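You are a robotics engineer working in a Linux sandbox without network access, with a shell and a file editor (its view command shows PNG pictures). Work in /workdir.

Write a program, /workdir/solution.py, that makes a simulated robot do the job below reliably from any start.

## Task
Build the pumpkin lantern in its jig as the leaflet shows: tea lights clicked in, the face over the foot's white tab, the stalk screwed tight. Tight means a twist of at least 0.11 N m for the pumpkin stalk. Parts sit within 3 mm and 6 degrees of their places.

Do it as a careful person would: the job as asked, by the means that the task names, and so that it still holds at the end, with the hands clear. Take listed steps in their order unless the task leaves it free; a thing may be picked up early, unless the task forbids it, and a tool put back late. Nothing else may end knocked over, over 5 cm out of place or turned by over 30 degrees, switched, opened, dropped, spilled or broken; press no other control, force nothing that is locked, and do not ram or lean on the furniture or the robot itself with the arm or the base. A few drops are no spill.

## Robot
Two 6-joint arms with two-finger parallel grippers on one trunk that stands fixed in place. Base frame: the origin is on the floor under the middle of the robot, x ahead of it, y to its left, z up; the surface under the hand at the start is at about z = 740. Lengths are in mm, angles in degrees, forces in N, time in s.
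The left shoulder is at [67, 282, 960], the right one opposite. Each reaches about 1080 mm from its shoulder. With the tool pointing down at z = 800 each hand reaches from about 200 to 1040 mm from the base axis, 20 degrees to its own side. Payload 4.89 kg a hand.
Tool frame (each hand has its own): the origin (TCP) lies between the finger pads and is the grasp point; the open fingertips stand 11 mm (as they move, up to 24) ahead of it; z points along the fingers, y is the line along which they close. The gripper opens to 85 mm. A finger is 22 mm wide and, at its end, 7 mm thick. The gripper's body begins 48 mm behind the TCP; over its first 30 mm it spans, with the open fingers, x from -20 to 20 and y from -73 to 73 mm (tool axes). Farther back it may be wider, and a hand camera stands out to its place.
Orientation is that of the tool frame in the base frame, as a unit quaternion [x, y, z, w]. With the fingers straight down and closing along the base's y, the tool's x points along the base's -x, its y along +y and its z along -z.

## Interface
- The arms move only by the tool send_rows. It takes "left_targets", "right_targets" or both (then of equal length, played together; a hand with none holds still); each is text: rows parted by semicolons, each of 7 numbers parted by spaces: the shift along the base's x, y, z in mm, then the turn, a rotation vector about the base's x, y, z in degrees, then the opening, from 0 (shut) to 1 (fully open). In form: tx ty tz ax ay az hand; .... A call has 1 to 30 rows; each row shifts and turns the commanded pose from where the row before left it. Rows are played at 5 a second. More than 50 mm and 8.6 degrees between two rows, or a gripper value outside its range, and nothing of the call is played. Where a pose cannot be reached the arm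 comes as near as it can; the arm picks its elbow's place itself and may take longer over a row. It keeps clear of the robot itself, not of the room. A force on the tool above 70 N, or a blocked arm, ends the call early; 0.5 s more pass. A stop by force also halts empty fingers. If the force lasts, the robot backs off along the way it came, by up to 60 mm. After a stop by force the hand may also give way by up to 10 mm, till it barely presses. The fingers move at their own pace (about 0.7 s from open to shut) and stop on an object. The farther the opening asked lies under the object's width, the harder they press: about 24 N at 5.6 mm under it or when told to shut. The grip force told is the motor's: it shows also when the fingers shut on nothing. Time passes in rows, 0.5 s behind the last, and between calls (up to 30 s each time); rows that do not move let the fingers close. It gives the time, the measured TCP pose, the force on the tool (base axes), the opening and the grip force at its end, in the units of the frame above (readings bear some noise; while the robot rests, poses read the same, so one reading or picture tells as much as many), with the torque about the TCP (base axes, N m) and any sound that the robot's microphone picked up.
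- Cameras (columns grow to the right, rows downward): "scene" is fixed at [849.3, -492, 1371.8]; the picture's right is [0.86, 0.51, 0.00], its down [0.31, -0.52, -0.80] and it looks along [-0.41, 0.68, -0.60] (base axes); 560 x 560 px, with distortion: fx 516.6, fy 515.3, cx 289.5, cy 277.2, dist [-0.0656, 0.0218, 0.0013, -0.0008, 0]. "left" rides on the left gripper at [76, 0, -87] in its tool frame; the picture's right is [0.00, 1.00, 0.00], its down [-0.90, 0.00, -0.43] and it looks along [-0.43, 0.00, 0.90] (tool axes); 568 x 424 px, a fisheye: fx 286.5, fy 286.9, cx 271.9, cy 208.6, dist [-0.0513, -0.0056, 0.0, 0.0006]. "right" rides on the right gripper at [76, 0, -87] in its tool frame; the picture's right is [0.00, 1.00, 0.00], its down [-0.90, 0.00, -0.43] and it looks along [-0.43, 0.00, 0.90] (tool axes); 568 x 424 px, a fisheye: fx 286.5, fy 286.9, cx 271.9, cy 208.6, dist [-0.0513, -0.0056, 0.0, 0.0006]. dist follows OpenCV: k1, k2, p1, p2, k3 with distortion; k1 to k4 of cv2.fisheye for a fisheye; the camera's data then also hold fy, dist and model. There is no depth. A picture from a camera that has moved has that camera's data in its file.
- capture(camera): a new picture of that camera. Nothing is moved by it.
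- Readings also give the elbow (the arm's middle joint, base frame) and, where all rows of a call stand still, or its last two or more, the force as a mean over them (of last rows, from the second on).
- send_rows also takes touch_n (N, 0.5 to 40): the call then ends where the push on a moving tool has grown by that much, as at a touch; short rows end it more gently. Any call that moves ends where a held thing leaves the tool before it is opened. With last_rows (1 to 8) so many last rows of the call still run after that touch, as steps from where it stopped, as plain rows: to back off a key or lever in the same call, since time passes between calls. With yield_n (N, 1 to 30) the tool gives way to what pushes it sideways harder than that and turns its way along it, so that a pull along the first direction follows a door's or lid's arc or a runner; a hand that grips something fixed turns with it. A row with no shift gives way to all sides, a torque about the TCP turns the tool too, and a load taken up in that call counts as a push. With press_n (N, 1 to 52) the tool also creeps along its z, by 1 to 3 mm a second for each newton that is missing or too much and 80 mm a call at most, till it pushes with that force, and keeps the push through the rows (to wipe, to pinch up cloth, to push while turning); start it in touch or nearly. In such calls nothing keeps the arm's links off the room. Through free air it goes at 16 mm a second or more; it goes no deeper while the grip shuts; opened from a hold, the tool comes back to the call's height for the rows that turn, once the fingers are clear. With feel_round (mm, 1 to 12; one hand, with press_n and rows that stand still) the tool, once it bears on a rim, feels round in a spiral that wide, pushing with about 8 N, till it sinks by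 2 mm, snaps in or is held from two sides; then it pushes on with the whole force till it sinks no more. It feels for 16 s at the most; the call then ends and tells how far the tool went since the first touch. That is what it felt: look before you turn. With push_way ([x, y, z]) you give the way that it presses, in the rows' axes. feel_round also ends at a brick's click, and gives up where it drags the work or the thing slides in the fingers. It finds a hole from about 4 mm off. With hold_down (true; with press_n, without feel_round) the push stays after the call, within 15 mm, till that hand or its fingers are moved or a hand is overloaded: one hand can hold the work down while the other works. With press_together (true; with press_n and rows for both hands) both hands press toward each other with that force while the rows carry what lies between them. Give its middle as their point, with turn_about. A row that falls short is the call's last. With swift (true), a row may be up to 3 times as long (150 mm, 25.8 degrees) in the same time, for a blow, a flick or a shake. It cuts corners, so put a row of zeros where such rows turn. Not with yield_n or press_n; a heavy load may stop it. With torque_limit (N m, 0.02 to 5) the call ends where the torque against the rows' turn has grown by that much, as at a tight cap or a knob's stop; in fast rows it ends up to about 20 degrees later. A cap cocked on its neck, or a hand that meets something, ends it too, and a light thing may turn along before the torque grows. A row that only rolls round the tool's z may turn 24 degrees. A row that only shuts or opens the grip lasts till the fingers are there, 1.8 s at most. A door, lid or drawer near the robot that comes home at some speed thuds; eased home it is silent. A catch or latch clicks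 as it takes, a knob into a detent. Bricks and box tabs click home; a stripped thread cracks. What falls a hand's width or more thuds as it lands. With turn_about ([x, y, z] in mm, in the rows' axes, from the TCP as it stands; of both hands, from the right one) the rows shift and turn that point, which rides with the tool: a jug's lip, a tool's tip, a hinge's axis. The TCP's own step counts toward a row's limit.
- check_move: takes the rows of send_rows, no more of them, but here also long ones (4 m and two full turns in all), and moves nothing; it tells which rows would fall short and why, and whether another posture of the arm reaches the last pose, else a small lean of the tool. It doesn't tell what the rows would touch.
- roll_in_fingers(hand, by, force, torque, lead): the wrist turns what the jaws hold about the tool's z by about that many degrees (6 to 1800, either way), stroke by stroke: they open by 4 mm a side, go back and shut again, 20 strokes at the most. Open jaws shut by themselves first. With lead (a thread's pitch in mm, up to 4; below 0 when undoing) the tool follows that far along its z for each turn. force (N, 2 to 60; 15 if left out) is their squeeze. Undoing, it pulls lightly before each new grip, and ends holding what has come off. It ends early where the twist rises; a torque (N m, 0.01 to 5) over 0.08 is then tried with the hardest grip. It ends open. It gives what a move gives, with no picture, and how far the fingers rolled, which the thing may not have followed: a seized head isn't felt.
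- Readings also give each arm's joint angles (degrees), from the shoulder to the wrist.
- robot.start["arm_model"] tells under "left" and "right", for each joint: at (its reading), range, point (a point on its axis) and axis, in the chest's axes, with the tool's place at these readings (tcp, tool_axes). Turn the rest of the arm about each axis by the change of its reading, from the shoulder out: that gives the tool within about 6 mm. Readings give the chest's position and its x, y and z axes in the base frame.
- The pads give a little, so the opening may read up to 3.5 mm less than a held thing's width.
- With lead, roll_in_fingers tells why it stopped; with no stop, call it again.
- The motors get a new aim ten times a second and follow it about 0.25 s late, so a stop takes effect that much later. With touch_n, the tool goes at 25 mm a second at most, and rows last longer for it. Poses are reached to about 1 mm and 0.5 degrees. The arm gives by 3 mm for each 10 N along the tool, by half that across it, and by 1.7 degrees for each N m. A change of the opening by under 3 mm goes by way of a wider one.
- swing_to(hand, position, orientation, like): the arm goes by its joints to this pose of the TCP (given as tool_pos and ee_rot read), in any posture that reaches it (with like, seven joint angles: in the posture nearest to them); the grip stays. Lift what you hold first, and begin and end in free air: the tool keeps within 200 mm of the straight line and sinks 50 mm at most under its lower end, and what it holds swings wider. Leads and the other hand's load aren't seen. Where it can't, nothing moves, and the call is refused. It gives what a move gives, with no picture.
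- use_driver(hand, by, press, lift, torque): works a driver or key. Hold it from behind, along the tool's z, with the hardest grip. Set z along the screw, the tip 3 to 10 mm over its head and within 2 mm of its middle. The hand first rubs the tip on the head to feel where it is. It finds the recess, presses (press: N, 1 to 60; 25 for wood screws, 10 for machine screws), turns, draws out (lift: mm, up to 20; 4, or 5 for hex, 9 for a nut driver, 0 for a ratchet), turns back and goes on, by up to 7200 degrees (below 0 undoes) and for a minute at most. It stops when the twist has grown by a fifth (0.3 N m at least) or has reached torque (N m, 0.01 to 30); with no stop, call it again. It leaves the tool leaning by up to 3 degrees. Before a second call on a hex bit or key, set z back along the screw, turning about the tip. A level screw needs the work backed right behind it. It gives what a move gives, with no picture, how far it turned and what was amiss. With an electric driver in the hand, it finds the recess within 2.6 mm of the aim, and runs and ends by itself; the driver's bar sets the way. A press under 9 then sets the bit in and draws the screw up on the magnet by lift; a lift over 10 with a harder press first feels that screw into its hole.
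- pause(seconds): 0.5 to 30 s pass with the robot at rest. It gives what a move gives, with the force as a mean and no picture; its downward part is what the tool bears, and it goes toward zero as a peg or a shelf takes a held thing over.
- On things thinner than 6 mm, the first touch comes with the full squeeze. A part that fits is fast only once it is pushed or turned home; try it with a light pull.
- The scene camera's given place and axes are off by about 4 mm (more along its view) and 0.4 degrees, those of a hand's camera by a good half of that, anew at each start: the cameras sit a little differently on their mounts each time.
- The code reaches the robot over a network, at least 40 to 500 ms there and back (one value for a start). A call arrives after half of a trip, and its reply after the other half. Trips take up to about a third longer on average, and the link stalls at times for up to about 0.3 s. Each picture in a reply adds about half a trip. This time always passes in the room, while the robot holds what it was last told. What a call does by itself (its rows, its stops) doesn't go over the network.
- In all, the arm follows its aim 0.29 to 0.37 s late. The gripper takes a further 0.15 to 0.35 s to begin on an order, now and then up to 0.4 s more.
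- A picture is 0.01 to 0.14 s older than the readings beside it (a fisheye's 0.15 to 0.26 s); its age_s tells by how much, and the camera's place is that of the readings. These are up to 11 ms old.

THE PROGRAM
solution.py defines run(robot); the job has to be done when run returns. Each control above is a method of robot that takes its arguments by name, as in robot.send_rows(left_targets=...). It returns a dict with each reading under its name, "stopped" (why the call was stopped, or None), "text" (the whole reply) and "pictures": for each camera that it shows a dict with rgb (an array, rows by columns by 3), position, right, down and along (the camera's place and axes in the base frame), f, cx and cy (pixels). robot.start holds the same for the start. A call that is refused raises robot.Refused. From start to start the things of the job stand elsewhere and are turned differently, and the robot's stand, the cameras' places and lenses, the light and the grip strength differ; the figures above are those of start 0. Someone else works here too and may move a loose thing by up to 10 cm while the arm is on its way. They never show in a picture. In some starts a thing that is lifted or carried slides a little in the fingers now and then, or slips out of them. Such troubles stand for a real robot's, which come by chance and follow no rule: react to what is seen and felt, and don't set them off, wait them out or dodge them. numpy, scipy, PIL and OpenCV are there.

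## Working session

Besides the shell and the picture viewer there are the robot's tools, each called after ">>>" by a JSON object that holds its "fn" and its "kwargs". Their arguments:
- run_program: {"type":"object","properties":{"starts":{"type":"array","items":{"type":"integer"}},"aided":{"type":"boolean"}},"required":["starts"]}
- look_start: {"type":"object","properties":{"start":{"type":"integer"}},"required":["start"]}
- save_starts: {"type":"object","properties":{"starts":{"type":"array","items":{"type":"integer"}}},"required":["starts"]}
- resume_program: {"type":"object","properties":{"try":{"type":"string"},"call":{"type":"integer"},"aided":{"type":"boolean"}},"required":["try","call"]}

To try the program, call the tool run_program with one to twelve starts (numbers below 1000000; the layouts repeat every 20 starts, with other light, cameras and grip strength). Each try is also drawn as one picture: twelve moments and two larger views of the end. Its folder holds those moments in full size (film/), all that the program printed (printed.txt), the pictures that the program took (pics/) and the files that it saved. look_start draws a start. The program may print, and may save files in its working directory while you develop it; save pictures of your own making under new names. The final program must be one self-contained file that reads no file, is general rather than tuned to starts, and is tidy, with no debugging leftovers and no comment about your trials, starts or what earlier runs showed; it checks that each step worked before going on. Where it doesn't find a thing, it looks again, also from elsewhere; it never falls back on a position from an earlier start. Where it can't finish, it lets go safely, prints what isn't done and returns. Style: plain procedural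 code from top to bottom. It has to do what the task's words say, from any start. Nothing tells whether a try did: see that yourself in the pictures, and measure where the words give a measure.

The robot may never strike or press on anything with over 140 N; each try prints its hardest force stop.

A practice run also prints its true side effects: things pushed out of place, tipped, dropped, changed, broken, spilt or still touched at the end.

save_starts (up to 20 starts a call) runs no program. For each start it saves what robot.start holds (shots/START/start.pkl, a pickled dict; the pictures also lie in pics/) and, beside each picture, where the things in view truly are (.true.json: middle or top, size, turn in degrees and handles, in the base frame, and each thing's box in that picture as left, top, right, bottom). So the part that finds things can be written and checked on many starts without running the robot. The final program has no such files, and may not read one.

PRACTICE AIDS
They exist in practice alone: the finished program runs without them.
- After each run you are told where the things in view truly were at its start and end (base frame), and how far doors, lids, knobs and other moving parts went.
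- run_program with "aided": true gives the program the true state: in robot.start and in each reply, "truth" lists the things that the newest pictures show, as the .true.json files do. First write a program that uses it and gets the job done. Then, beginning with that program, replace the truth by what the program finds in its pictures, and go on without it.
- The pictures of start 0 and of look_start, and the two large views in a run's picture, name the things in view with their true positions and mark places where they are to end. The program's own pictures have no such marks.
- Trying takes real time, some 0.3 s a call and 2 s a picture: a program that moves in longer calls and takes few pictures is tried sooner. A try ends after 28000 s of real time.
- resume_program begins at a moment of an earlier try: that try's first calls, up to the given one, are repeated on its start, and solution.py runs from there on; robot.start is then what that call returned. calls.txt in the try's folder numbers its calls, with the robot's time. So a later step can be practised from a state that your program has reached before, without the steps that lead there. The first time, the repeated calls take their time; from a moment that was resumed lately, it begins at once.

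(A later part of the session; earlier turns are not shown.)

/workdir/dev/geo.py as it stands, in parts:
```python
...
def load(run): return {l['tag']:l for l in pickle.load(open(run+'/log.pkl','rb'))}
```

```bash
cd /workdir; cat dev/geo.py dev/base.py dev/e_common.py dev/fit0.py
```

```text
import numpy as np, cv2, pickle
def axes(pic): return np.array([pic['right'],pic['down'],pic['along']],float)
def project(pic,P):
    c=(np.asarray(P,float)-pic['position'])@axes(pic).T
    k=pic['dist']
    if pic['model']=='fisheye':
        r=np.hypot(c[...,0],c[...,1]); th=np.arctan2(r,c[...,2]); t2=th*th
        s=th*(1+t2*(k[0]+t2*(k[1]+t2*(k[2]+t2*k[3]))))/np.maximum(r,1e-9)
        x,y=c[...,0]*s,c[...,1]*s
    else:
        a,b=c[...,0]/c[...,2],c[...,1]/c[...,2]; r2=a*a+b*b
        g=1+r2*(k[0]+r2*(k[1]+r2*k[4]))
        x=a*g+2*k[2]*a*b+k[3]*(r2+2*a*a); y=b*g+k[2]*(r2+2*b*b)+2*k[3]*a*b
    return np.stack([pic['f']*x+pic['cx'],pic['fy']*y+pic['cy']],-1)
def rays(pic,uv):
    uv=np.asarray(uv,float); x=(uv[...,0]-pic['cx'])/pic['f']; y=(uv[...,1]-pic['cy'])/pic['fy']; k=pic['dist']
    if pic['model']=='fisheye':
        d=np.maximum(np.hypot(x,y),1e-9); th=d.copy()
        for _ in range(10):
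            t2=th*th; th=d/(1+t2*(k[0]+t2*(k[1]+t2*(k[2]+t2*k[3]))))
        c=np.stack([x/d*np.sin(th),y/d*np.sin(th),np.cos(th)],-1)
    else:
        a,b=x.copy(),y.copy()
        for _ in range(10):
            r2=a*a+b*b; g=1+r2*(k[0]+r2*(k[1]+r2*k[4]))
            a,b=(x-2*k[2]*a*b-k[3]*(r2+2*a*a))/g,(y-k[2]*(r2+2*b*b)-2*k[3]*a*b)/g
        c=np.stack([a,b,np.ones_like(a)],-1); c/=np.linalg.norm(c,axis=-1,keepdims=True)
    return c@axes(pic)
def plane_view(pic,o,ex,ey,half,res):
    g=np.arange(-half,half+1e-6,res)
    P=np.asarray(o,float)+g[None,:,None]*np.asarray(ex,float)+g[:,None,None]*np.asarray(ey,float)
    uv=project(pic,P).astype(np.float32)
    return cv2.remap(pic['rgb'],uv[...,0],uv[...,1],cv2.INTER_CUBIC)
def load(run): return {l['tag']:l for l in pickle.load(open(run+'/log.pkl','rb'))}
import numpy as np, cv2, pickle, time
from scipy.spatial.transform import Rotation as Rot
DOWN = np.array([[-1.,0,0],[0,1,0],[0,0,-1]])
def Rz(d): return Rot.from_euler('z',d,degrees=True).as_matrix()
def Ry(d): return Rot.from_euler('y',d,degrees=True).as_matrix()
def Rx(d): return Rot.from_euler('x',d,degrees=True).as_matrix()
S={}
LOG=[]
def pose(h):
    r=S['r']
    return np.array(r[h+'_tool_pos'],float), Rot.from_quat(r[h+'_ee_rot']).as_matrix()
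def call(name,**k):
    t=time.time()
    r=getattr(S['robot'],name)(**k)
    if name!='check_move' and 'left_tool_pos' in r: S['r']=r
    return r
def rows_to(h,p,R,g,step=45,turn=8):
    p0,R0=pose(h)
    d=np.array(p)-p0; rv=Rot.from_matrix(R@R0.T).as_rotvec(degrees=True)
    n=max(1,int(np.ceil(max(np.linalg.norm(d)/step,np.linalg.norm(rv)/turn))))
    return [list(d/n)+list(rv/n)+[g]]*n
def txt(rows): return '; '.join(' '.join(f'{v:.3f}' for v in r) for r in rows)
def move(h,p,R,g=1,step=45,turn=8,**k):
    rows=rows_to(h,p,R,g,step,turn)+[[0]*6+[g]]
    while rows:
        r=call('send_rows',**{h+'_targets':txt(rows[:30])},**k); rows=rows[30:]
        if r['stopped']: print('STOP',r['stopped']); break
    return r
def snap(h,tag=''):
    r=call('capture',camera=h)
    pic=r['pictures'][h]
    LOG.append(dict(tag=tag,cam=h,pic=pic,r={k:v for k,v in S['r'].items() if k!='pictures'}))
    return pic
def dump():
    pickle.dump(LOG,open('log.pkl','wb'))
def truth(name):
    return [t for t in S['T'] if t['name']==name]
def look(h,target,yaw,dist,tilt=0,tag=''):
    R=Rz(yaw)@Ry(tilt)@DOWN
    cam=np.array([76,0,-87.]); al=np.array([-.43,0,.9026])
    p=np.array(target)-R@(cam+al*dist)
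    r=move(h,p,R)
    print(tag,np.round(p),np.round(pose(h)[0]-p,2),np.round(Rot.from_matrix(pose(h)[1]@R.T).as_rotvec(degrees=True),2),S['r'][h+'_joint angles'])
    return snap(h,tag)
H='right'
def show(tag,r):
    extra={k:v for k,v in r.items() if not k.startswith(('left','chest','right_')) and k not in('text','truth','pictures','t','stopped') and 'joints allow' not in k}
    print(f"{tag}: t{r['t']} p{r['right_tool_pos']} F{r['right_contact_force']} T{r['right_wrist_torque']} w{r['right_gripper_width']} g{r['right_grip_force']}",(r['stopped'] or '')[:60],{k[:30]:v for k,v in extra.items() if not k.startswith('stopped in')})
def settle(p,R,g,n=3):
    move(H,p,R,g); e=[pose(H)[0]-p]
    for i in range(n):
        if np.abs(e[-1]).max()<0.3: break
        call('send_rows',right_targets=txt(rows_to(H,p,R,g))); e.append(pose(H)[0]-p)
    print('   settle',' '.join(str(np.round(x,1)) for x in e),np.round(Rot.from_matrix(pose(H)[1]@R.T).as_rotvec(degrees=True),2))
def tip(w): return -32.7+np.sqrt(57**2-(w/2-6)**2)
def rows(rr,**k): return call('send_rows',right_targets=txt(rr),**k)
def down(d,g,step=2,**k):
    n=int(np.ceil(d/step)); return rows([[0,0,-d/n,0,0,0,g]]*n,**k)
def tr(name): print('   truth',[(t['centre'],t['yaw'],t['tilt'],t['foot_top_z']) for t in call('capture',camera='scene')['truth'] if t['name']==name])
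Z=740.5; POST=np.array([597.17,153.21,Z]); JY=-45.05
from geo import *
from ba import fix
from scipy.optimize import least_squares
from scipy.spatial.transform import Rotation as Rot
from scipy import ndimage as ndi
def Rz(d): return Rot.from_euler('z',d,degrees=True).as_matrix()
def seg(a,b,n):
    a,b=np.array(a,float),np.array(b,float); t=np.linspace(0,1,n)[:,None]
    return a+t*(b-a), np.tile((b-a)/np.linalg.norm(b-a),(n,1))
def arc(r,z,ph,c=(0,0)):
    return np.stack([c[0]+r*np.cos(ph),c[1]+r*np.sin(ph),z+0*ph],1), np.stack([-np.sin(ph),np.cos(ph),0*ph],1)
def measure(pic,img,P,T,sign,reach):
    uv=project(pic,P); t=project(pic,P+0.1*T)-uv; t/=np.linalg.norm(t,axis=1,keepdims=True); n=np.stack([-t[:,1],t[:,0]],1)
    s=np.arange(-reach-1,reach+1.01,0.25)
    q=uv[:,None,None,:]+s[None,:,None,None]*n[:,None,None,:]+np.array([-1,0,1.])[None,None,:,None]*t[:,None,None,:]
    v=ndi.map_coordinates(img,[q[...,1],q[...,0]],order=1,mode='nearest').mean(2)
    g=ndi.gaussian_filter1d(v,3,axis=1,order=1)*4*np.reshape(sign,(-1,1))
    k=np.argmax(g[:,4:-4],1)+4; i=np.arange(len(P))
    a,b,c=g[i,k-1],g[i,k],g[i,k+1]
    ok=(b>=a)&(b>=c)&(b>3)
    d=s[k]+0.25*0.5*(a-c)/np.minimum(a-2*b+c,-1e-6)
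    return uv+d[:,None]*n,n,ok
def solve(pics,model,x0,prior,reaches=(4,2,1.5),draw=None):
    # model(x,i) -> pic, list of (P,T,chan,sign)
    x=np.array(x0,float)
    for reach in reaches:
        M=[]; x1=x.copy()
        for i in range(len(pics)):
            pic,E=model(x,x1,i)
            M.append([measure(pic,pics[i]['rgb'].astype(np.float32)@np.array(ch,np.float32),P,T,sg,reach) for P,T,ch,sg in E])
        def res(x):
            out=[]
            for i in range(len(pics)):
                pic,E=model(x,x1,i)
                for (P,T,ch,sg),(q,n,ok) in zip(E,M[i]):
                    out.append((((project(pic,P)-q)*n).sum(1)+x[-1]*sg)[ok])
            return np.concatenate(out+[(x-x0)/prior])
        s=least_squares(res,x,loss='cauchy',f_scale=0.3,x_scale=1.0); x=s.x
    print('n',len(s.fun),'med',np.median(np.abs(s.fun)).round(3),'inl',(np.abs(s.fun)<0.5).mean().round(2))
    if draw:
        ims=[]
        for i in draw:
            pic,E=model(x,x,i); U=np.vstack([project(pic,e[0]) for e in E if len(e[0])]); c=(U.min(0)+U.max(0))/2; w=(U.max(0)-U.min(0)).max()/2+8; k=280/w
            im=cv2.warpAffine(pic['rgb'][:,:,::-1],np.array([[k,0,280-k*c[0]],[0,k,280-k*c[1]]]),(560,560),flags=cv2.INTER_CUBIC)
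            for u in U: cv2.circle(im,tuple(np.round((u-c)*k+280).astype(int)),1,(255,0,0),-1)
            ims.append(im)
        cv2.imwrite('dev/a.png',np.hstack(ims))
    return x
```

```bash
cd /workdir; cat dev/m1.py dev/m2.py dev/ba.py; cat shots/0/pics/*scene*.true.json 2>/dev/null | head -150; ls shots/0 shots/0/pics
```

```text
from fit0 import *
LL=pickle.load(open('runs/003_start0/log.pkl','rb'))
pics=[l['pic'] for l in LL if l['cam']=='right' and l['tag'][0] in 'ct']
names='m0 m1 m2 m3 m4 m5 x y yaw bx by bdx bdy bz pw pz lx ly0 ly1 lz pr ptx pty ptz sx sr sz dr dz bias'.split()
x0=np.array([4.11,-0.24,-0.03,-0.17,0.34,0.15,597.3,153,-45, 75,80,0,0,746, 52,756, 10.5,-74,-63,760, 4,0,0,876, 25.5,19,762,45.5,762, 0])
G=[1/3]*3; B=[0,0,1]; R_=[1,0,0]
def model(x,x1,i):
    p=dict(zip(names,x)); pic=fix(pics[i],x[:6]); R=Rz(p['yaw']); o=np.array([p['x'],p['y'],0])
    C=Rz(x1[8]).T@(pics[i]['position']-np.array([x1[6],x1[7],0]))
    E=[]
    for k in range(4):
        Q=Rz(90*k); a,b=(p['bx'],p['by']) if k%2==0 else (p['by'],p['bx']); c=Q.T@C
        if c[0]<70:
            P,T=seg([a,-b+5,p['bz']],[a,b-5,p['bz']],30); E.append((P@Q.T+[p['bdx'],p['bdy'],0],T@Q.T,B,1))
        if c[0]<52:
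            for y0,y1 in ((-42,-22),(22,42)):
                P,T=seg([p['pw'],y0,p['pz']],[p['pw'],y1,p['pz']],10); E.append((P@Q.T,T@Q.T,R_,1))
    c=[(p['lx'],p['ly0']),(p['lx'],p['ly1']),(-p['lx'],p['ly1']),(-p['lx'],p['ly0'])]
    for k in range(4):
        a,b=np.array(c[k]+(p['lz'],)),np.array(c[(k+1)%4]+(p['lz'],)); P,T=seg(a+(b-a)*.2,b+(a-b)*.2,8); E.append((P,T,G,-1))
    az=np.arctan2(C[1],C[0]); D=np.hypot(C[0],C[1])
    if D>90:
        for sgn in (1,-1):
            ph=az+sgn*np.arccos(4/D); u=np.array([np.cos(ph),np.sin(ph),0])*p['pr']
            P,T=seg(u+[p['ptx']*.5,p['pty']*.5,825],u+[p['ptx'],p['pty'],862],20); E.append((P,T*sgn,G,1))
        P,T=arc(p['pr']-.5,p['ptz'],az+np.pi+np.linspace(-.6,.6,5),(p['ptx'],p['pty'])); E.append((P,T,G,1))
        for s in (1,-1):
            P,T=arc(p['sr'],p['sz'],az+np.pi+np.linspace(-.9,.9,14),(s*p['sx'],0)); E.append((P,T,G,1))
        P,T=arc(p['dr'],p['dz'],az+np.linspace(-.7,.7,20)); E.append((P,T,G,-1))
    return pic,[(P@R.T+o,T@R.T,ch,sg) for P,T,ch,sg in E]
pr=np.full(len(x0),5.)
x=solve(pics,model,x0,pr,draw=[0,7,9])
print({n:round(float(v),2) for n,v in zip(names,x)})
from fit0 import *
import sys
m=np.array([4.11,-0.24,-0.03,-0.17,0.34,0.15])
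L=load('runs/002_start0'); L3=load('runs/003_start0')
G=[1/3]*3; B=[0,0,1]; R_=[1,0,0]; Z=740.5
def go(name,pics,names,x0,edges,draw):
    pics=[fix(p,m) for p in pics]; names=names.split()+['bias']; x0=np.array(x0+[0.])
    def model(x,x1,i):
        p=dict(zip(names,x)); C=pics[i]['position']-np.array([x1[0],x1[1],Z]); az=np.arctan2(C[1],C[0])
        return pics[i],[(P+[x[0],x[1],Z],T,ch,sg) for (P,T),ch,sg in edges(p,az,C)]
    pr=np.full(len(x0),5.); pr[-1]=0.01
    x=solve(pics,model,x0,pr,reaches=(4,3,2,1.5),draw=draw); print(name,{n:round(float(v),2) for n,v in zip(names,x)})
    return cv2.imread('dev/a.png')
ls=np.linspace; out=[]
def lid(p,az,C): return [(arc(p['r'],p['h'],az+np.pi+ls(-1.7,1.7,40)),B,1),(arc(p['r0'],p['h0'],az+ls(-1.2,1.2,30)),R_,-1),(arc(p['rh'],p['h'],az+ls(0,6.2,20)),R_,1),(arc(p['r'],p['h'],az+ls(-1.2,1.2,30)),R_,-1)]
def lid(p,az,C): return [(arc(p['r'],p['h'],az+np.pi+ls(-1.7,1.7,40)),B,1),(arc(p['r0'],p['h0'],az+ls(-1.2,1.2,30)),B,1),(arc(p['rh'],p['h'],az+ls(0,6.2,20)),R_,1),(arc(p['r'],p['h'],az+ls(-1.2,1.2,30)),R_,-1)]
out.append(go('lid',[L[t]['pic'] for t in ('lid','lid side','stalk','stalk side')],'x y r h r0 h0 rh',[428,85,29,15,29,5,4.5],lid,[1]))
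def side(r,z0,z1,az,C,n=8):
    o=[]
    for s in (1,-1):
        ph=az+s*np.arccos(r/np.hypot(C[0],C[1])); u=np.array([np.cos(ph),np.sin(ph),0])*r
        P,T=seg(u+[0,0,z0],u+[0,0,z1],n); o.append((P,T*s))
    return o
def tea(p,az,C): return [(arc(p['r'],p['h'],az+ls(-1.3,1.3,30)),B,-1),(arc(p['r'],p['h'],az+np.pi+ls(.5,1.5,10)),B,-1),(arc(p['r'],p['h'],az+np.pi-ls(.5,1.5,10)),B,-1)]+[(e,B,1) for e in side(p['r'],4,16,az,C)]+[(e,B,1) for e in side(p['fr'],25,28,az,C,4)]
out.append(go('tea',[L[t]['pic'] for t in ('tea','tea side')],'x y r h fr',[662,-88,18,20,4],tea,[1]))
def leaf(p,az,C): return [(arc(p['r'],p['h'],az+ls(-1.2,1.2,30)),[0,1,0],-1),(arc(p['rh'],p['h'],az+ls(0,6.2,20)),[0,1,0],1)]
out.append(go('leaf',[L[t]['pic'] for t in ('leaf','leaf side','tea','tea side')],'x y r h rh',[584,-49,11.5,9,4.7],leaf,[1]))
def stalk(p,az,C): return [(arc(p['rt'],p['h'],az+np.pi+ls(-1.4,1.4,30)),R_,1),(arc(p['r'],0,az+ls(-1.3,1.3,30)),R_,1)]+[(e,R_,1) for e in side(p['r'],3,10,az,C)]+[(e,R_,1) for e in side(p['rt'],22,29,az,C)]
out.append(go('stalk',[L[t]['pic'] for t in ('stalk','stalk side','leaf','leaf side','lid side')],'x y r rt h',[485,4,12.5,12,32],stalk,[1]))
def shell(p,az,C): return [(arc(p['ri'],p['h'],az+ls(0,6.2,60)),R_,1),(arc(p['r'],p['h'],az+ls(-1.2,1.2,30)),R_,-1)]
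out.append(go('shell',[L3[t]['pic'] for t in ('shell0','shell45','shell90','shell side')],'x y r ri h',[463,273,29,25,93],shell,[1,3]))
cv2.imwrite('dev/a.png',np.vstack([np.hstack(out[:3]),np.hstack(out[3:])]))
from geo import *
from scipy.optimize import least_squares
from scipy.spatial.transform import Rotation as Rot
from scipy import ndimage as ndi
import sys
def dots(pic):
    # bright small blobs on the table, in the rectified view
    o=np.array(pic['position']).copy(); o[2]=740; h=pic['position'][2]-740
    o[:2]+=np.array(pic['along'][:2])*h*0.5
    half=h*0.9; res=0.5
    im=plane_view(pic,o,[1,0,0],[0,1,0],half,res).astype(np.float32)
    b=im[...,2]; d=cv2.GaussianBlur(b,(0,0),2.5)-cv2.GaussianBlur(b,(0,0),8)
    mn=cv2.erode(cv2.GaussianBlur(b,(0,0),1.5),np.ones((33,33))); mx=cv2.GaussianBlur(b,(0,0),8)
    pk=(d==cv2.dilate(d,np.ones((21,21))))&(d>5)&(mn>0.82*mx)&(mx>90)
    out=[]
    for y,x in zip(*np.nonzero(pk)):
        if min(x,y)<12 or max(x,y)>len(b)-13: continue
        w=np.maximum(d[y-8:y+9,x-8:x+9]-0.3*d[y,x],0); gy,gx=np.mgrid[-8:9,-8:9]
        P=o+np.array([(x+(w*gx).sum()/w.sum())*res-half,(y+(w*gy).sum()/w.sum())*res-half,0])
        uv=project(pic,P)
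        if 10<uv[0]<550 and 10<uv[1]<410: out.append((P,uv))
    return out
def fix(pic,m):
    A=axes(pic); q=dict(pic); q['position']=pic['position']+m[:3]@A
    B=Rot.from_rotvec(np.radians(m[3:6])).as_matrix().T@A
    q['right'],q['down'],q['along']=B; return q
def calibrate(pics,verbose=True,freez=False):
    D=[dots(p) for p in pics]
    UV=[np.array([d[1] for d in x]).reshape(-1,2) for x in D]
    def pts(m,i,e=None):
        q=fix(pics[i],m)
        r=rays(q,UV[i]); P=q['position']+r*((740+(m[6] if freez else 0)-q['position'][2])/r[:,2:3])
        return P[:,:2]
    m=np.zeros(7)
    from scipy.spatial import cKDTree
    for thr in (7,3,1.5,1.5):
        P=[pts(m,i) for i in range(len(pics))]; pairs=[]
        for i in range(len(pics)):
            for j in range(i):
                if len(P[i]) and len(P[j]):
                    d,k=cKDTree(P[j]).query(P[i]); ok=d<thr
                    if ok.sum(): pairs.append((i,j,np.nonzero(ok)[0],k[ok]))
        def res(m):
            P=[pts(m,i) for i in range(len(pics))]
            return np.concatenate([(P[i][a]-P[j][b]).ravel() for i,j,a,b in pairs]+[m/20])
        s=least_squares(res,m,loss='soft_l1',f_scale=0.3); m=s.x
    if verbose:
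        print('mount',np.round(m,2),'n',len(s.fun),'med',np.median(np.abs(s.fun)).round(3))
        P=[pts(m,i) for i in range(len(pics))]
        for i in range(len(pics)):
            e=[P[a][x]-P[b][y] for a,b,x,y in pairs if a==i]+[P[b][y]-P[a][x] for a,b,x,y in pairs if b==i]
            if e: e=np.vstack(e); print(i,len(e),np.round(np.median(e,0),2),np.round(e.std(0),2))
    return m
if __name__=='__main__':
    L=pickle.load(open(sys.argv[1]+'/log.pkl','rb'))
    pics=[l['pic'] for l in L if l['cam']=='right']
    calibrate(pics); calibrate(pics,freez=True)
{"time_s": 0.0, "things": [{"name": "pumpkin shell", "centre": [463.0, 272.0, 786.0], "size": [136.0, 136.0, 93.0], "yaw": -10.0, "tilt": 0, "foot_top_z": [740.0, 833.0], "box": [285, 226, 352, 287]}, {"name": "pumpkin lid", "centre": [428.0, 84.0, 748.0], "size": [58.0, 58.0, 15.0], "yaw": 122.0, "tilt": 0, "foot_top_z": [740.0, 755.0], "box": [236, 301, 267, 327]}, {"name": "leaf collar", "centre": [584.0, -50.0, 744.0], "size": [51.0, 53.0, 9.0], "yaw": 114.0, "tilt": 0, "foot_top_z": [740.0, 749.0], "box": [270, 389, 304, 416]}, {"name": "tea light", "centre": [662.0, -89.0, 759.0], "size": [36.0, 36.0, 38.0], "yaw": -173.0, "tilt": 0, "foot_top_z": [740.0, 778.0], "box": [306, 423, 332, 452]}, {"name": "tea light", "centre": [716.0, -33.0, 759.0], "size": [36.0, 36.0, 38.0], "yaw": 58.0, "tilt": 0, "foot_top_z": [740.0, 778.0], "box": [356, 412, 383, 441]}, {"name": "pumpkin stalk", "centre": [485.0, 3.0, 756.0], "size": [26.0, 26.0, 32.0], "yaw": -135.0, "tilt": 0, "foot_top_z": [740.0, 772.0], "box": [244, 339, 260, 362]}, {"name": "ball of twine", "centre": [522.0, 418.0, 776.0], "size": [74.0, 74.0, 72.0], "yaw": -46.0, "tilt": 0, "foot_top_z": [740.0, 812.0], "box": [357, 214, 392, 252]}, {"name": "ghost",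 "centre": [813.0, -233.0, 778.0], "size": [46.0, 4.0, 67.0], "yaw": -45.0, "tilt": 0, "foot_top_z": [744.0, 811.0], "box": [369, 551, 386, 571]}, {"name": "lantern foot", "centre": [588.0, 143.0, 811.0], "size": [104.0, 130.0, 130.0], "yaw": -45.0, "tilt": 0, "foot_top_z": [746.0, 876.0], "box": [307, 267, 388, 350]}, {"name": "house side", "centre": [866.0, -180.0, 779.0], "size": [102.0, 4.0, 70.0], "yaw": -45.0, "tilt": 0, "foot_top_z": [744.0, 814.0], "box": [416, 501, 461, 571]}, {"name": "leaflet", "centre": [792.0, 275.0, 873.0], "size": [420.0, 193.0, 265.0], "yaw": -49.0, "tilt": 0, "foot_top_z": [740.0, 1005.0], "box": [389, 142, 583, 429]}, {"name": "door gable", "centre": [919.0, -127.0, 811.0], "size": [110.0, 4.0, 134.0], "yaw": -45.0, "tilt": 0, "foot_top_z": [744.0, 878.0], "box": [468, 481, 540, 570]}, {"name": "slotted block", "centre": [866.0, -180.0, 748.0], "size": [122.0, 190.0, 16.0], "yaw": -45.0, "tilt": 0, "foot_top_z": [740.0, 756.0], "box": [341, 503, 503, 572]}]}shots/0:
pics
start.pkl

shots/0/pics:
000_left.json
000_left.png
000_left.true.json
000_right.json
000_right.png
000_right.true.json
000_scene.json
000_scene.png
000_scene.true.json
```

View /workdir/start0/pics/000_scene.png

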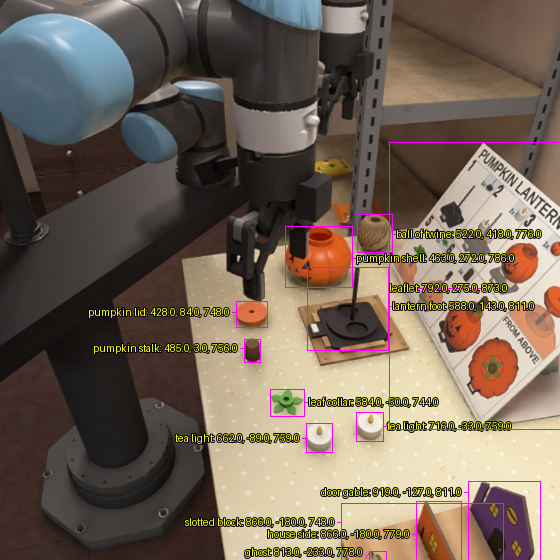

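View /workdir/dev/m_scene_0.png

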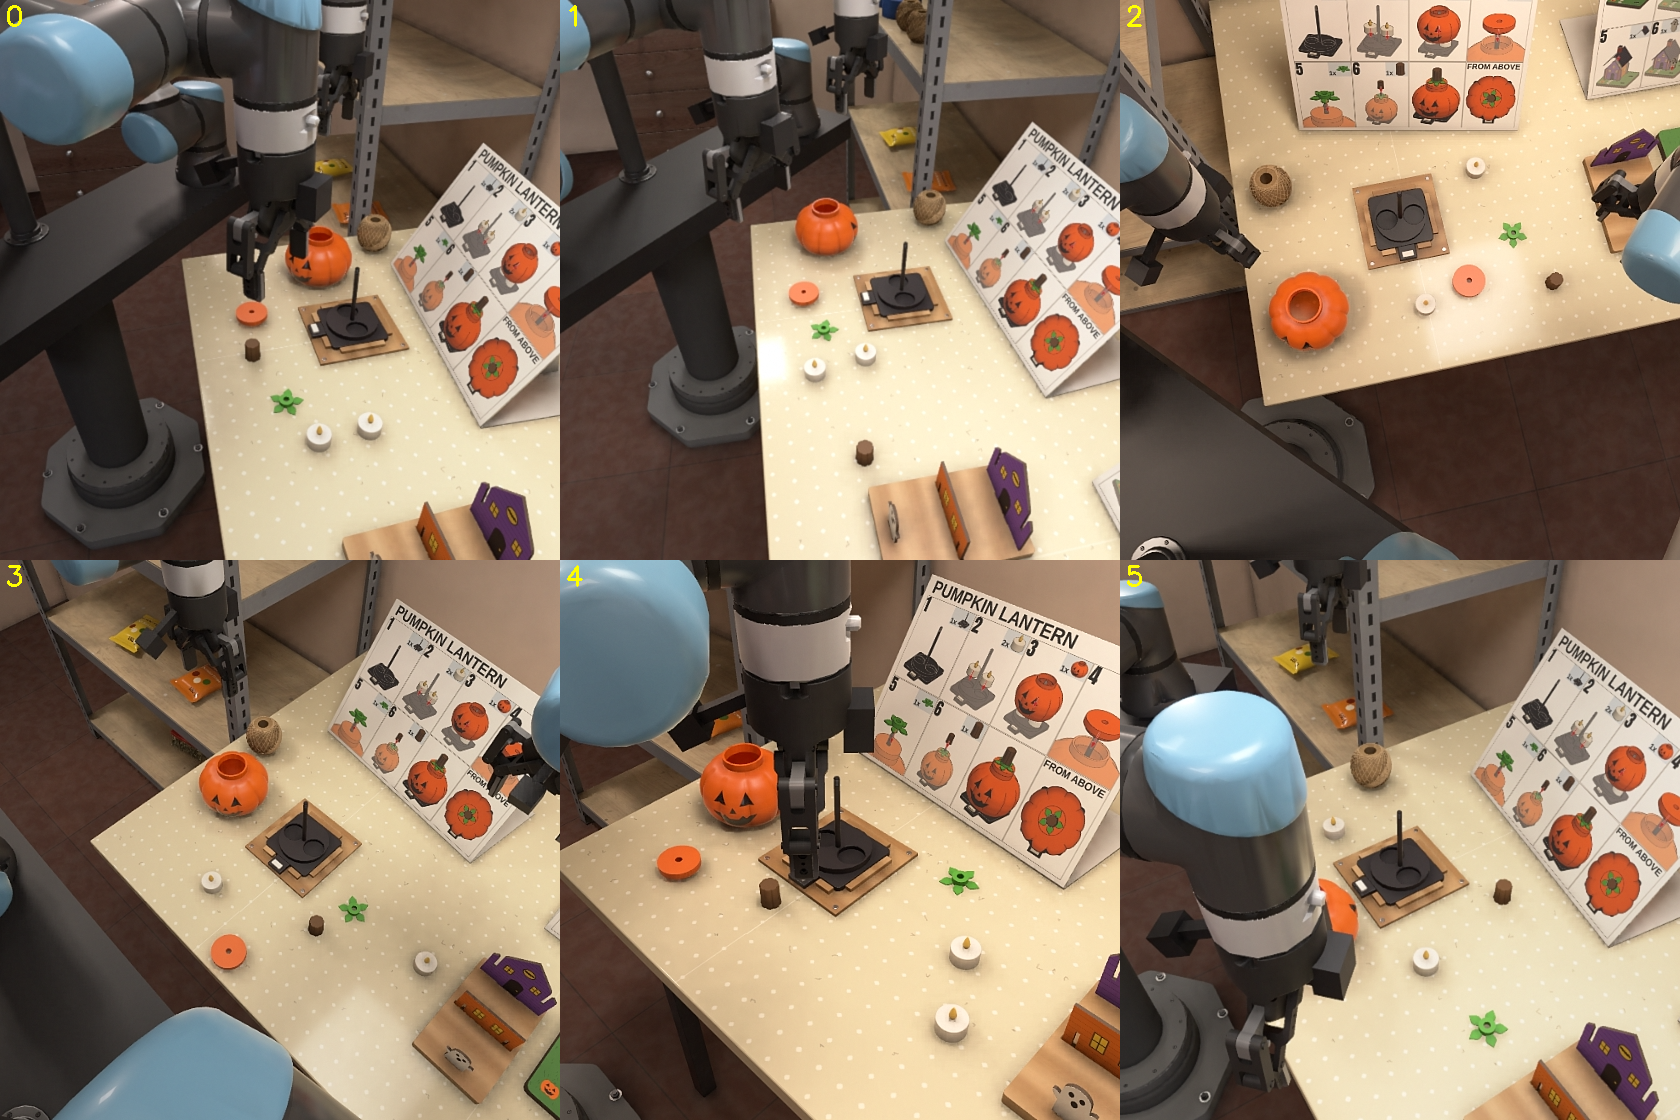

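View /workdir/dev/m_right_0.png

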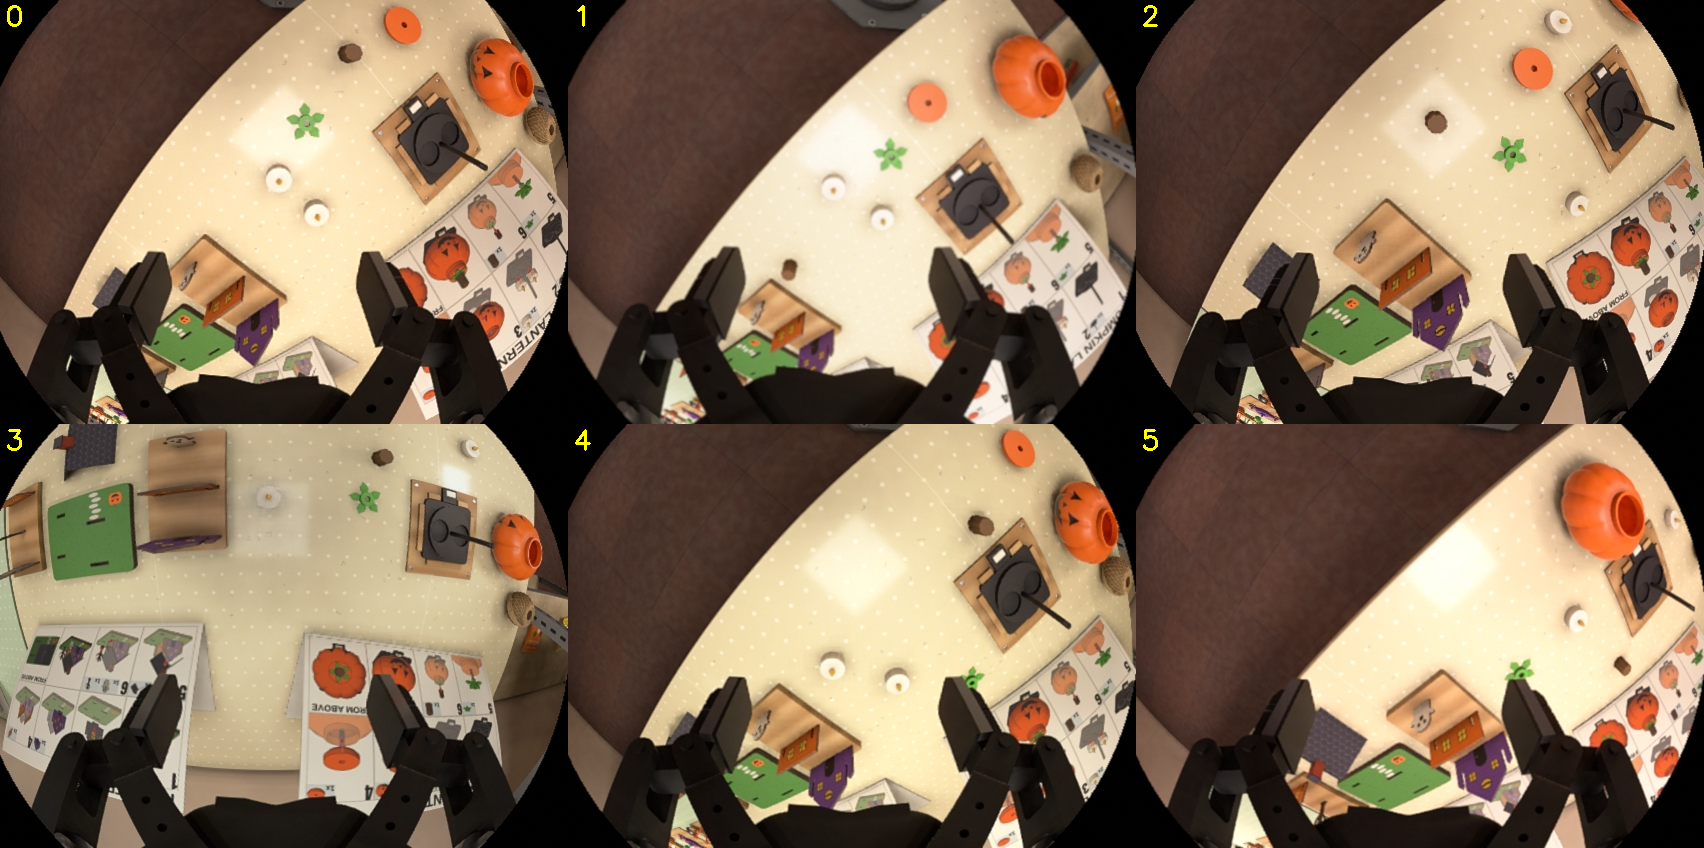

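```bash
cd /workdir; cat dev/sheet.py; cat dev/lay2.py; python3 - <<'E'
import pickle
for r in ['002','003','004','005']:
    L=pickle.load(open(f'runs/{r}_start0/log.pkl','rb'))
    print(r,[(i,l['tag']) for i,l in enumerate(L)])
s=pickle.load(open('shots/0/start.pkl','rb'))
print(s.keys())
print({k:v for k,v in s['pictures']['right'].items() if k!='rgb'})
import json
print(json.dumps(s['arm_model']['right']))
E
```

```text
import pickle,sys,cv2,numpy as np
L=pickle.load(open(sys.argv[1]+'/log.pkl','rb'))
sel=[l for l in L if l['tag']!='x']
if len(sys.argv)>2: sel=[sel[int(i)] for i in sys.argv[2].split(',')]
ims=[]
for l in sel:
    im=l['pic']['rgb'][:,:,::-1].copy(); im=cv2.resize(im,(568,424)); cv2.putText(im,l['tag'],(5,20),0,0.7,(0,255,255),2); ims.append(im)
while len(ims)%3: ims.append(np.zeros_like(ims[0]))
cv2.imwrite('dev/a.png',np.vstack([np.hstack(ims[i:i+3]) for i in range(0,len(ims),3)]))
import pickle, json, numpy as np, cv2
im=np.full((900,1300,3),255,np.uint8)
col={'pumpkin shell':(0,100,255),'pumpkin lid':(0,180,255),'leaf collar':(0,180,0),'tea light':(150,150,150),'pumpkin stalk':(20,50,100)}
def px(p): return (int(p[0]+600),int(400-p[1]))
for i in range(20):
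    T={}
    for c in ['scene','left','right']:
        for t in json.load(open(f'shots/{i}/pics/000_{c}.true.json'))['things']:
            T[(t['name'],tuple(t['centre']))]=t
    f=[t for t in T.values() if t['name']=='lantern foot'][0]
    a=np.radians(f['yaw']); R=np.array([[np.cos(a),-np.sin(a)],[np.sin(a),np.cos(a)]]); o=np.array(f['centre'][:2])+R@[0,13]
    for t in T.values():
        p=R.T@(np.array(t['centre'][:2])-o)
        if t['name'] in col: cv2.circle(im,px(p),int(t['size'][0]/2),col[t['name']],1); cv2.putText(im,str(i),px(p),0,0.35,col[t['name']])
        else:
            cv2.polylines(im,[cv2.boxPoints((px(p),t['size'][:2],-(t['yaw']-f['yaw']))).astype(np.int32)],True,(200,0,0),1)
    for n,b in (('L',(60,420)),('R',(60,-420))):
        p=R.T@(np.array(b)-o); cv2.putText(im,n+str(i),px(np.clip(p,[-590,-490],[690,390])),0,0.4,(0,0,0))
cv2.imwrite('dev/a.png',im)
002 [(0, 'lid'), (1, 'stalk'), (2, 'leaf'), (3, 'tea'), (4, 'x'), (5, 'tea side'), (6, 'leaf side'), (7, 'stalk side'), (8, 'lid side'), (9, 'x'), (10, 'foot'), (11, 'foot top'), (12, 'foot side'), (13, 'leaflet'), (14, 'leaflet2'), (15, 'x'), (16, 'shell'), (17, 'shell top')]
003 [(0, 'side open'), (1, 'side 36'), (2, 'g36'), (3, 'front 36'), (4, 'front 0'), (5, 'g0'), (6, 'front 85'), (7, 'g85'), (8, 'c45'), (9, 'c0'), (10, 'c-45'), (11, 'c-90'), (12, 'c-45'), (13, 'c45'), (14, 'c90'), (15, 'c135'), (16, 'c180'), (17, 't45_-20'), (18, 't90_-20'), (19, 't0_-20'), (20, 't45_15'), (21, 'shell90'), (22, 'shell45'), (23, 'shell0'), (24, 'shell side')]
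004 [(0, 'tea hover'), (1, 'tea at'), (2, 'tea held'), (3, 'tea high'), (4, 'tea over'), (5, 'tea in'), (6, 'after'), (7, 'tea hover'), (8, 'tea at'), (9, 'tea held'), (10, 'tea high'), (11, 'tea over'), (12, 'tea in'), (13, 'after')]
005 [(0, 'hover'), (1, 'held'), (2, 'lifted'), (3, 'shell high'), (4, 'shell over'), (5, 'shell on'), (6, 'hover'), (7, 'held'), (8, 'lifted'), (9, 'over'), (10, 'on'), (11, 'hover'), (12, 'held'), (13, 'lifted'), (14, 'over'), (15, 'on'), (16, 'hover'), (17, 'held'), (18, 'lifted'), (19, 'over'), (20, 'stalk touch')]
dict_keys(['stopped', 'text', 't', 'left_tool_pos', 'left_ee_rot', 'left_contact_force', 'left_wrist_torque', 'left_gripper_width', 'left_grip_force', 'left_joint angles', 'left_elbow', 'right_tool_pos', 'right_ee_rot', 'right_contact_force', 'right_wrist_torque', 'right_gripper_width', 'right_grip_force', 'right_joint angles', 'right_elbow', 'chest position', 'chest axes', 'pictures', 'arm_model'])
{'position': array([ 529.7, -103.3, 1125.2]), 'right': array([0.0028, 1.    , 0.0013]), 'down': array([ 0.9026, -0.0031,  0.4305]), 'along': array([ 4.305e-01, -1.000e-04, -9.026e-01]), 'f': 286.5, 'cx': 271.9, 'cy': 208.6, 'fy': 286.9, 'dist': array([-0.0513, -0.0056,  0.    ,  0.0006]), 'model': 'fisheye', 'age_s': 0.182}
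{"at": [17.8, 18.25, 0.0, 84.11, 102.35, 90.01, 17.84], "range": [[-170.0, 170.0], [-95.0, 112.0], [0.0, 0.0], [2.0, 164.0], [-66.0, 273.0], [-170.0, 170.0], [-175.0, 175.0]], "point": [[60.0, -420.0, 0.0], [17.8, -288.6, 0.0], [17.8, -288.6, 0.0], [184.6, -372.7, 403.6], [549.2, -255.6, 319.7], [510.4, -134.7, 319.7], [605.6, -104.2, 219.7]], "axis": [[0.0, 0.0, 1.0], [-0.3056, 0.9521, 0.0], [0.0, 0.0, 0.0], [-0.3056, 0.9521, 0.0], [0.3056, -0.9521, 0.0], [-0.9521, -0.3056, 0.0001], [0.0, -0.0002, -1.0]], "slides": [false, false, false, false, false, false, false], "tcp": [605.6, -104.2, 77.7], "tool_axes": [[-1.0, 0.0007, 0.0], [0.0007, 1.0, -0.0002], [0.0, -0.0002, -1.0]]}
```

```bash
cd /workdir; python3 dev/sheet.py runs/005_start0 0,3,4,6,8,9,11,13,14,16,18,19; cp dev/a.png dev/b.png; python3 dev/sheet.py runs/004_start0 0,1,3,4,5,6,11,12,13
```

```text
(no output)
```

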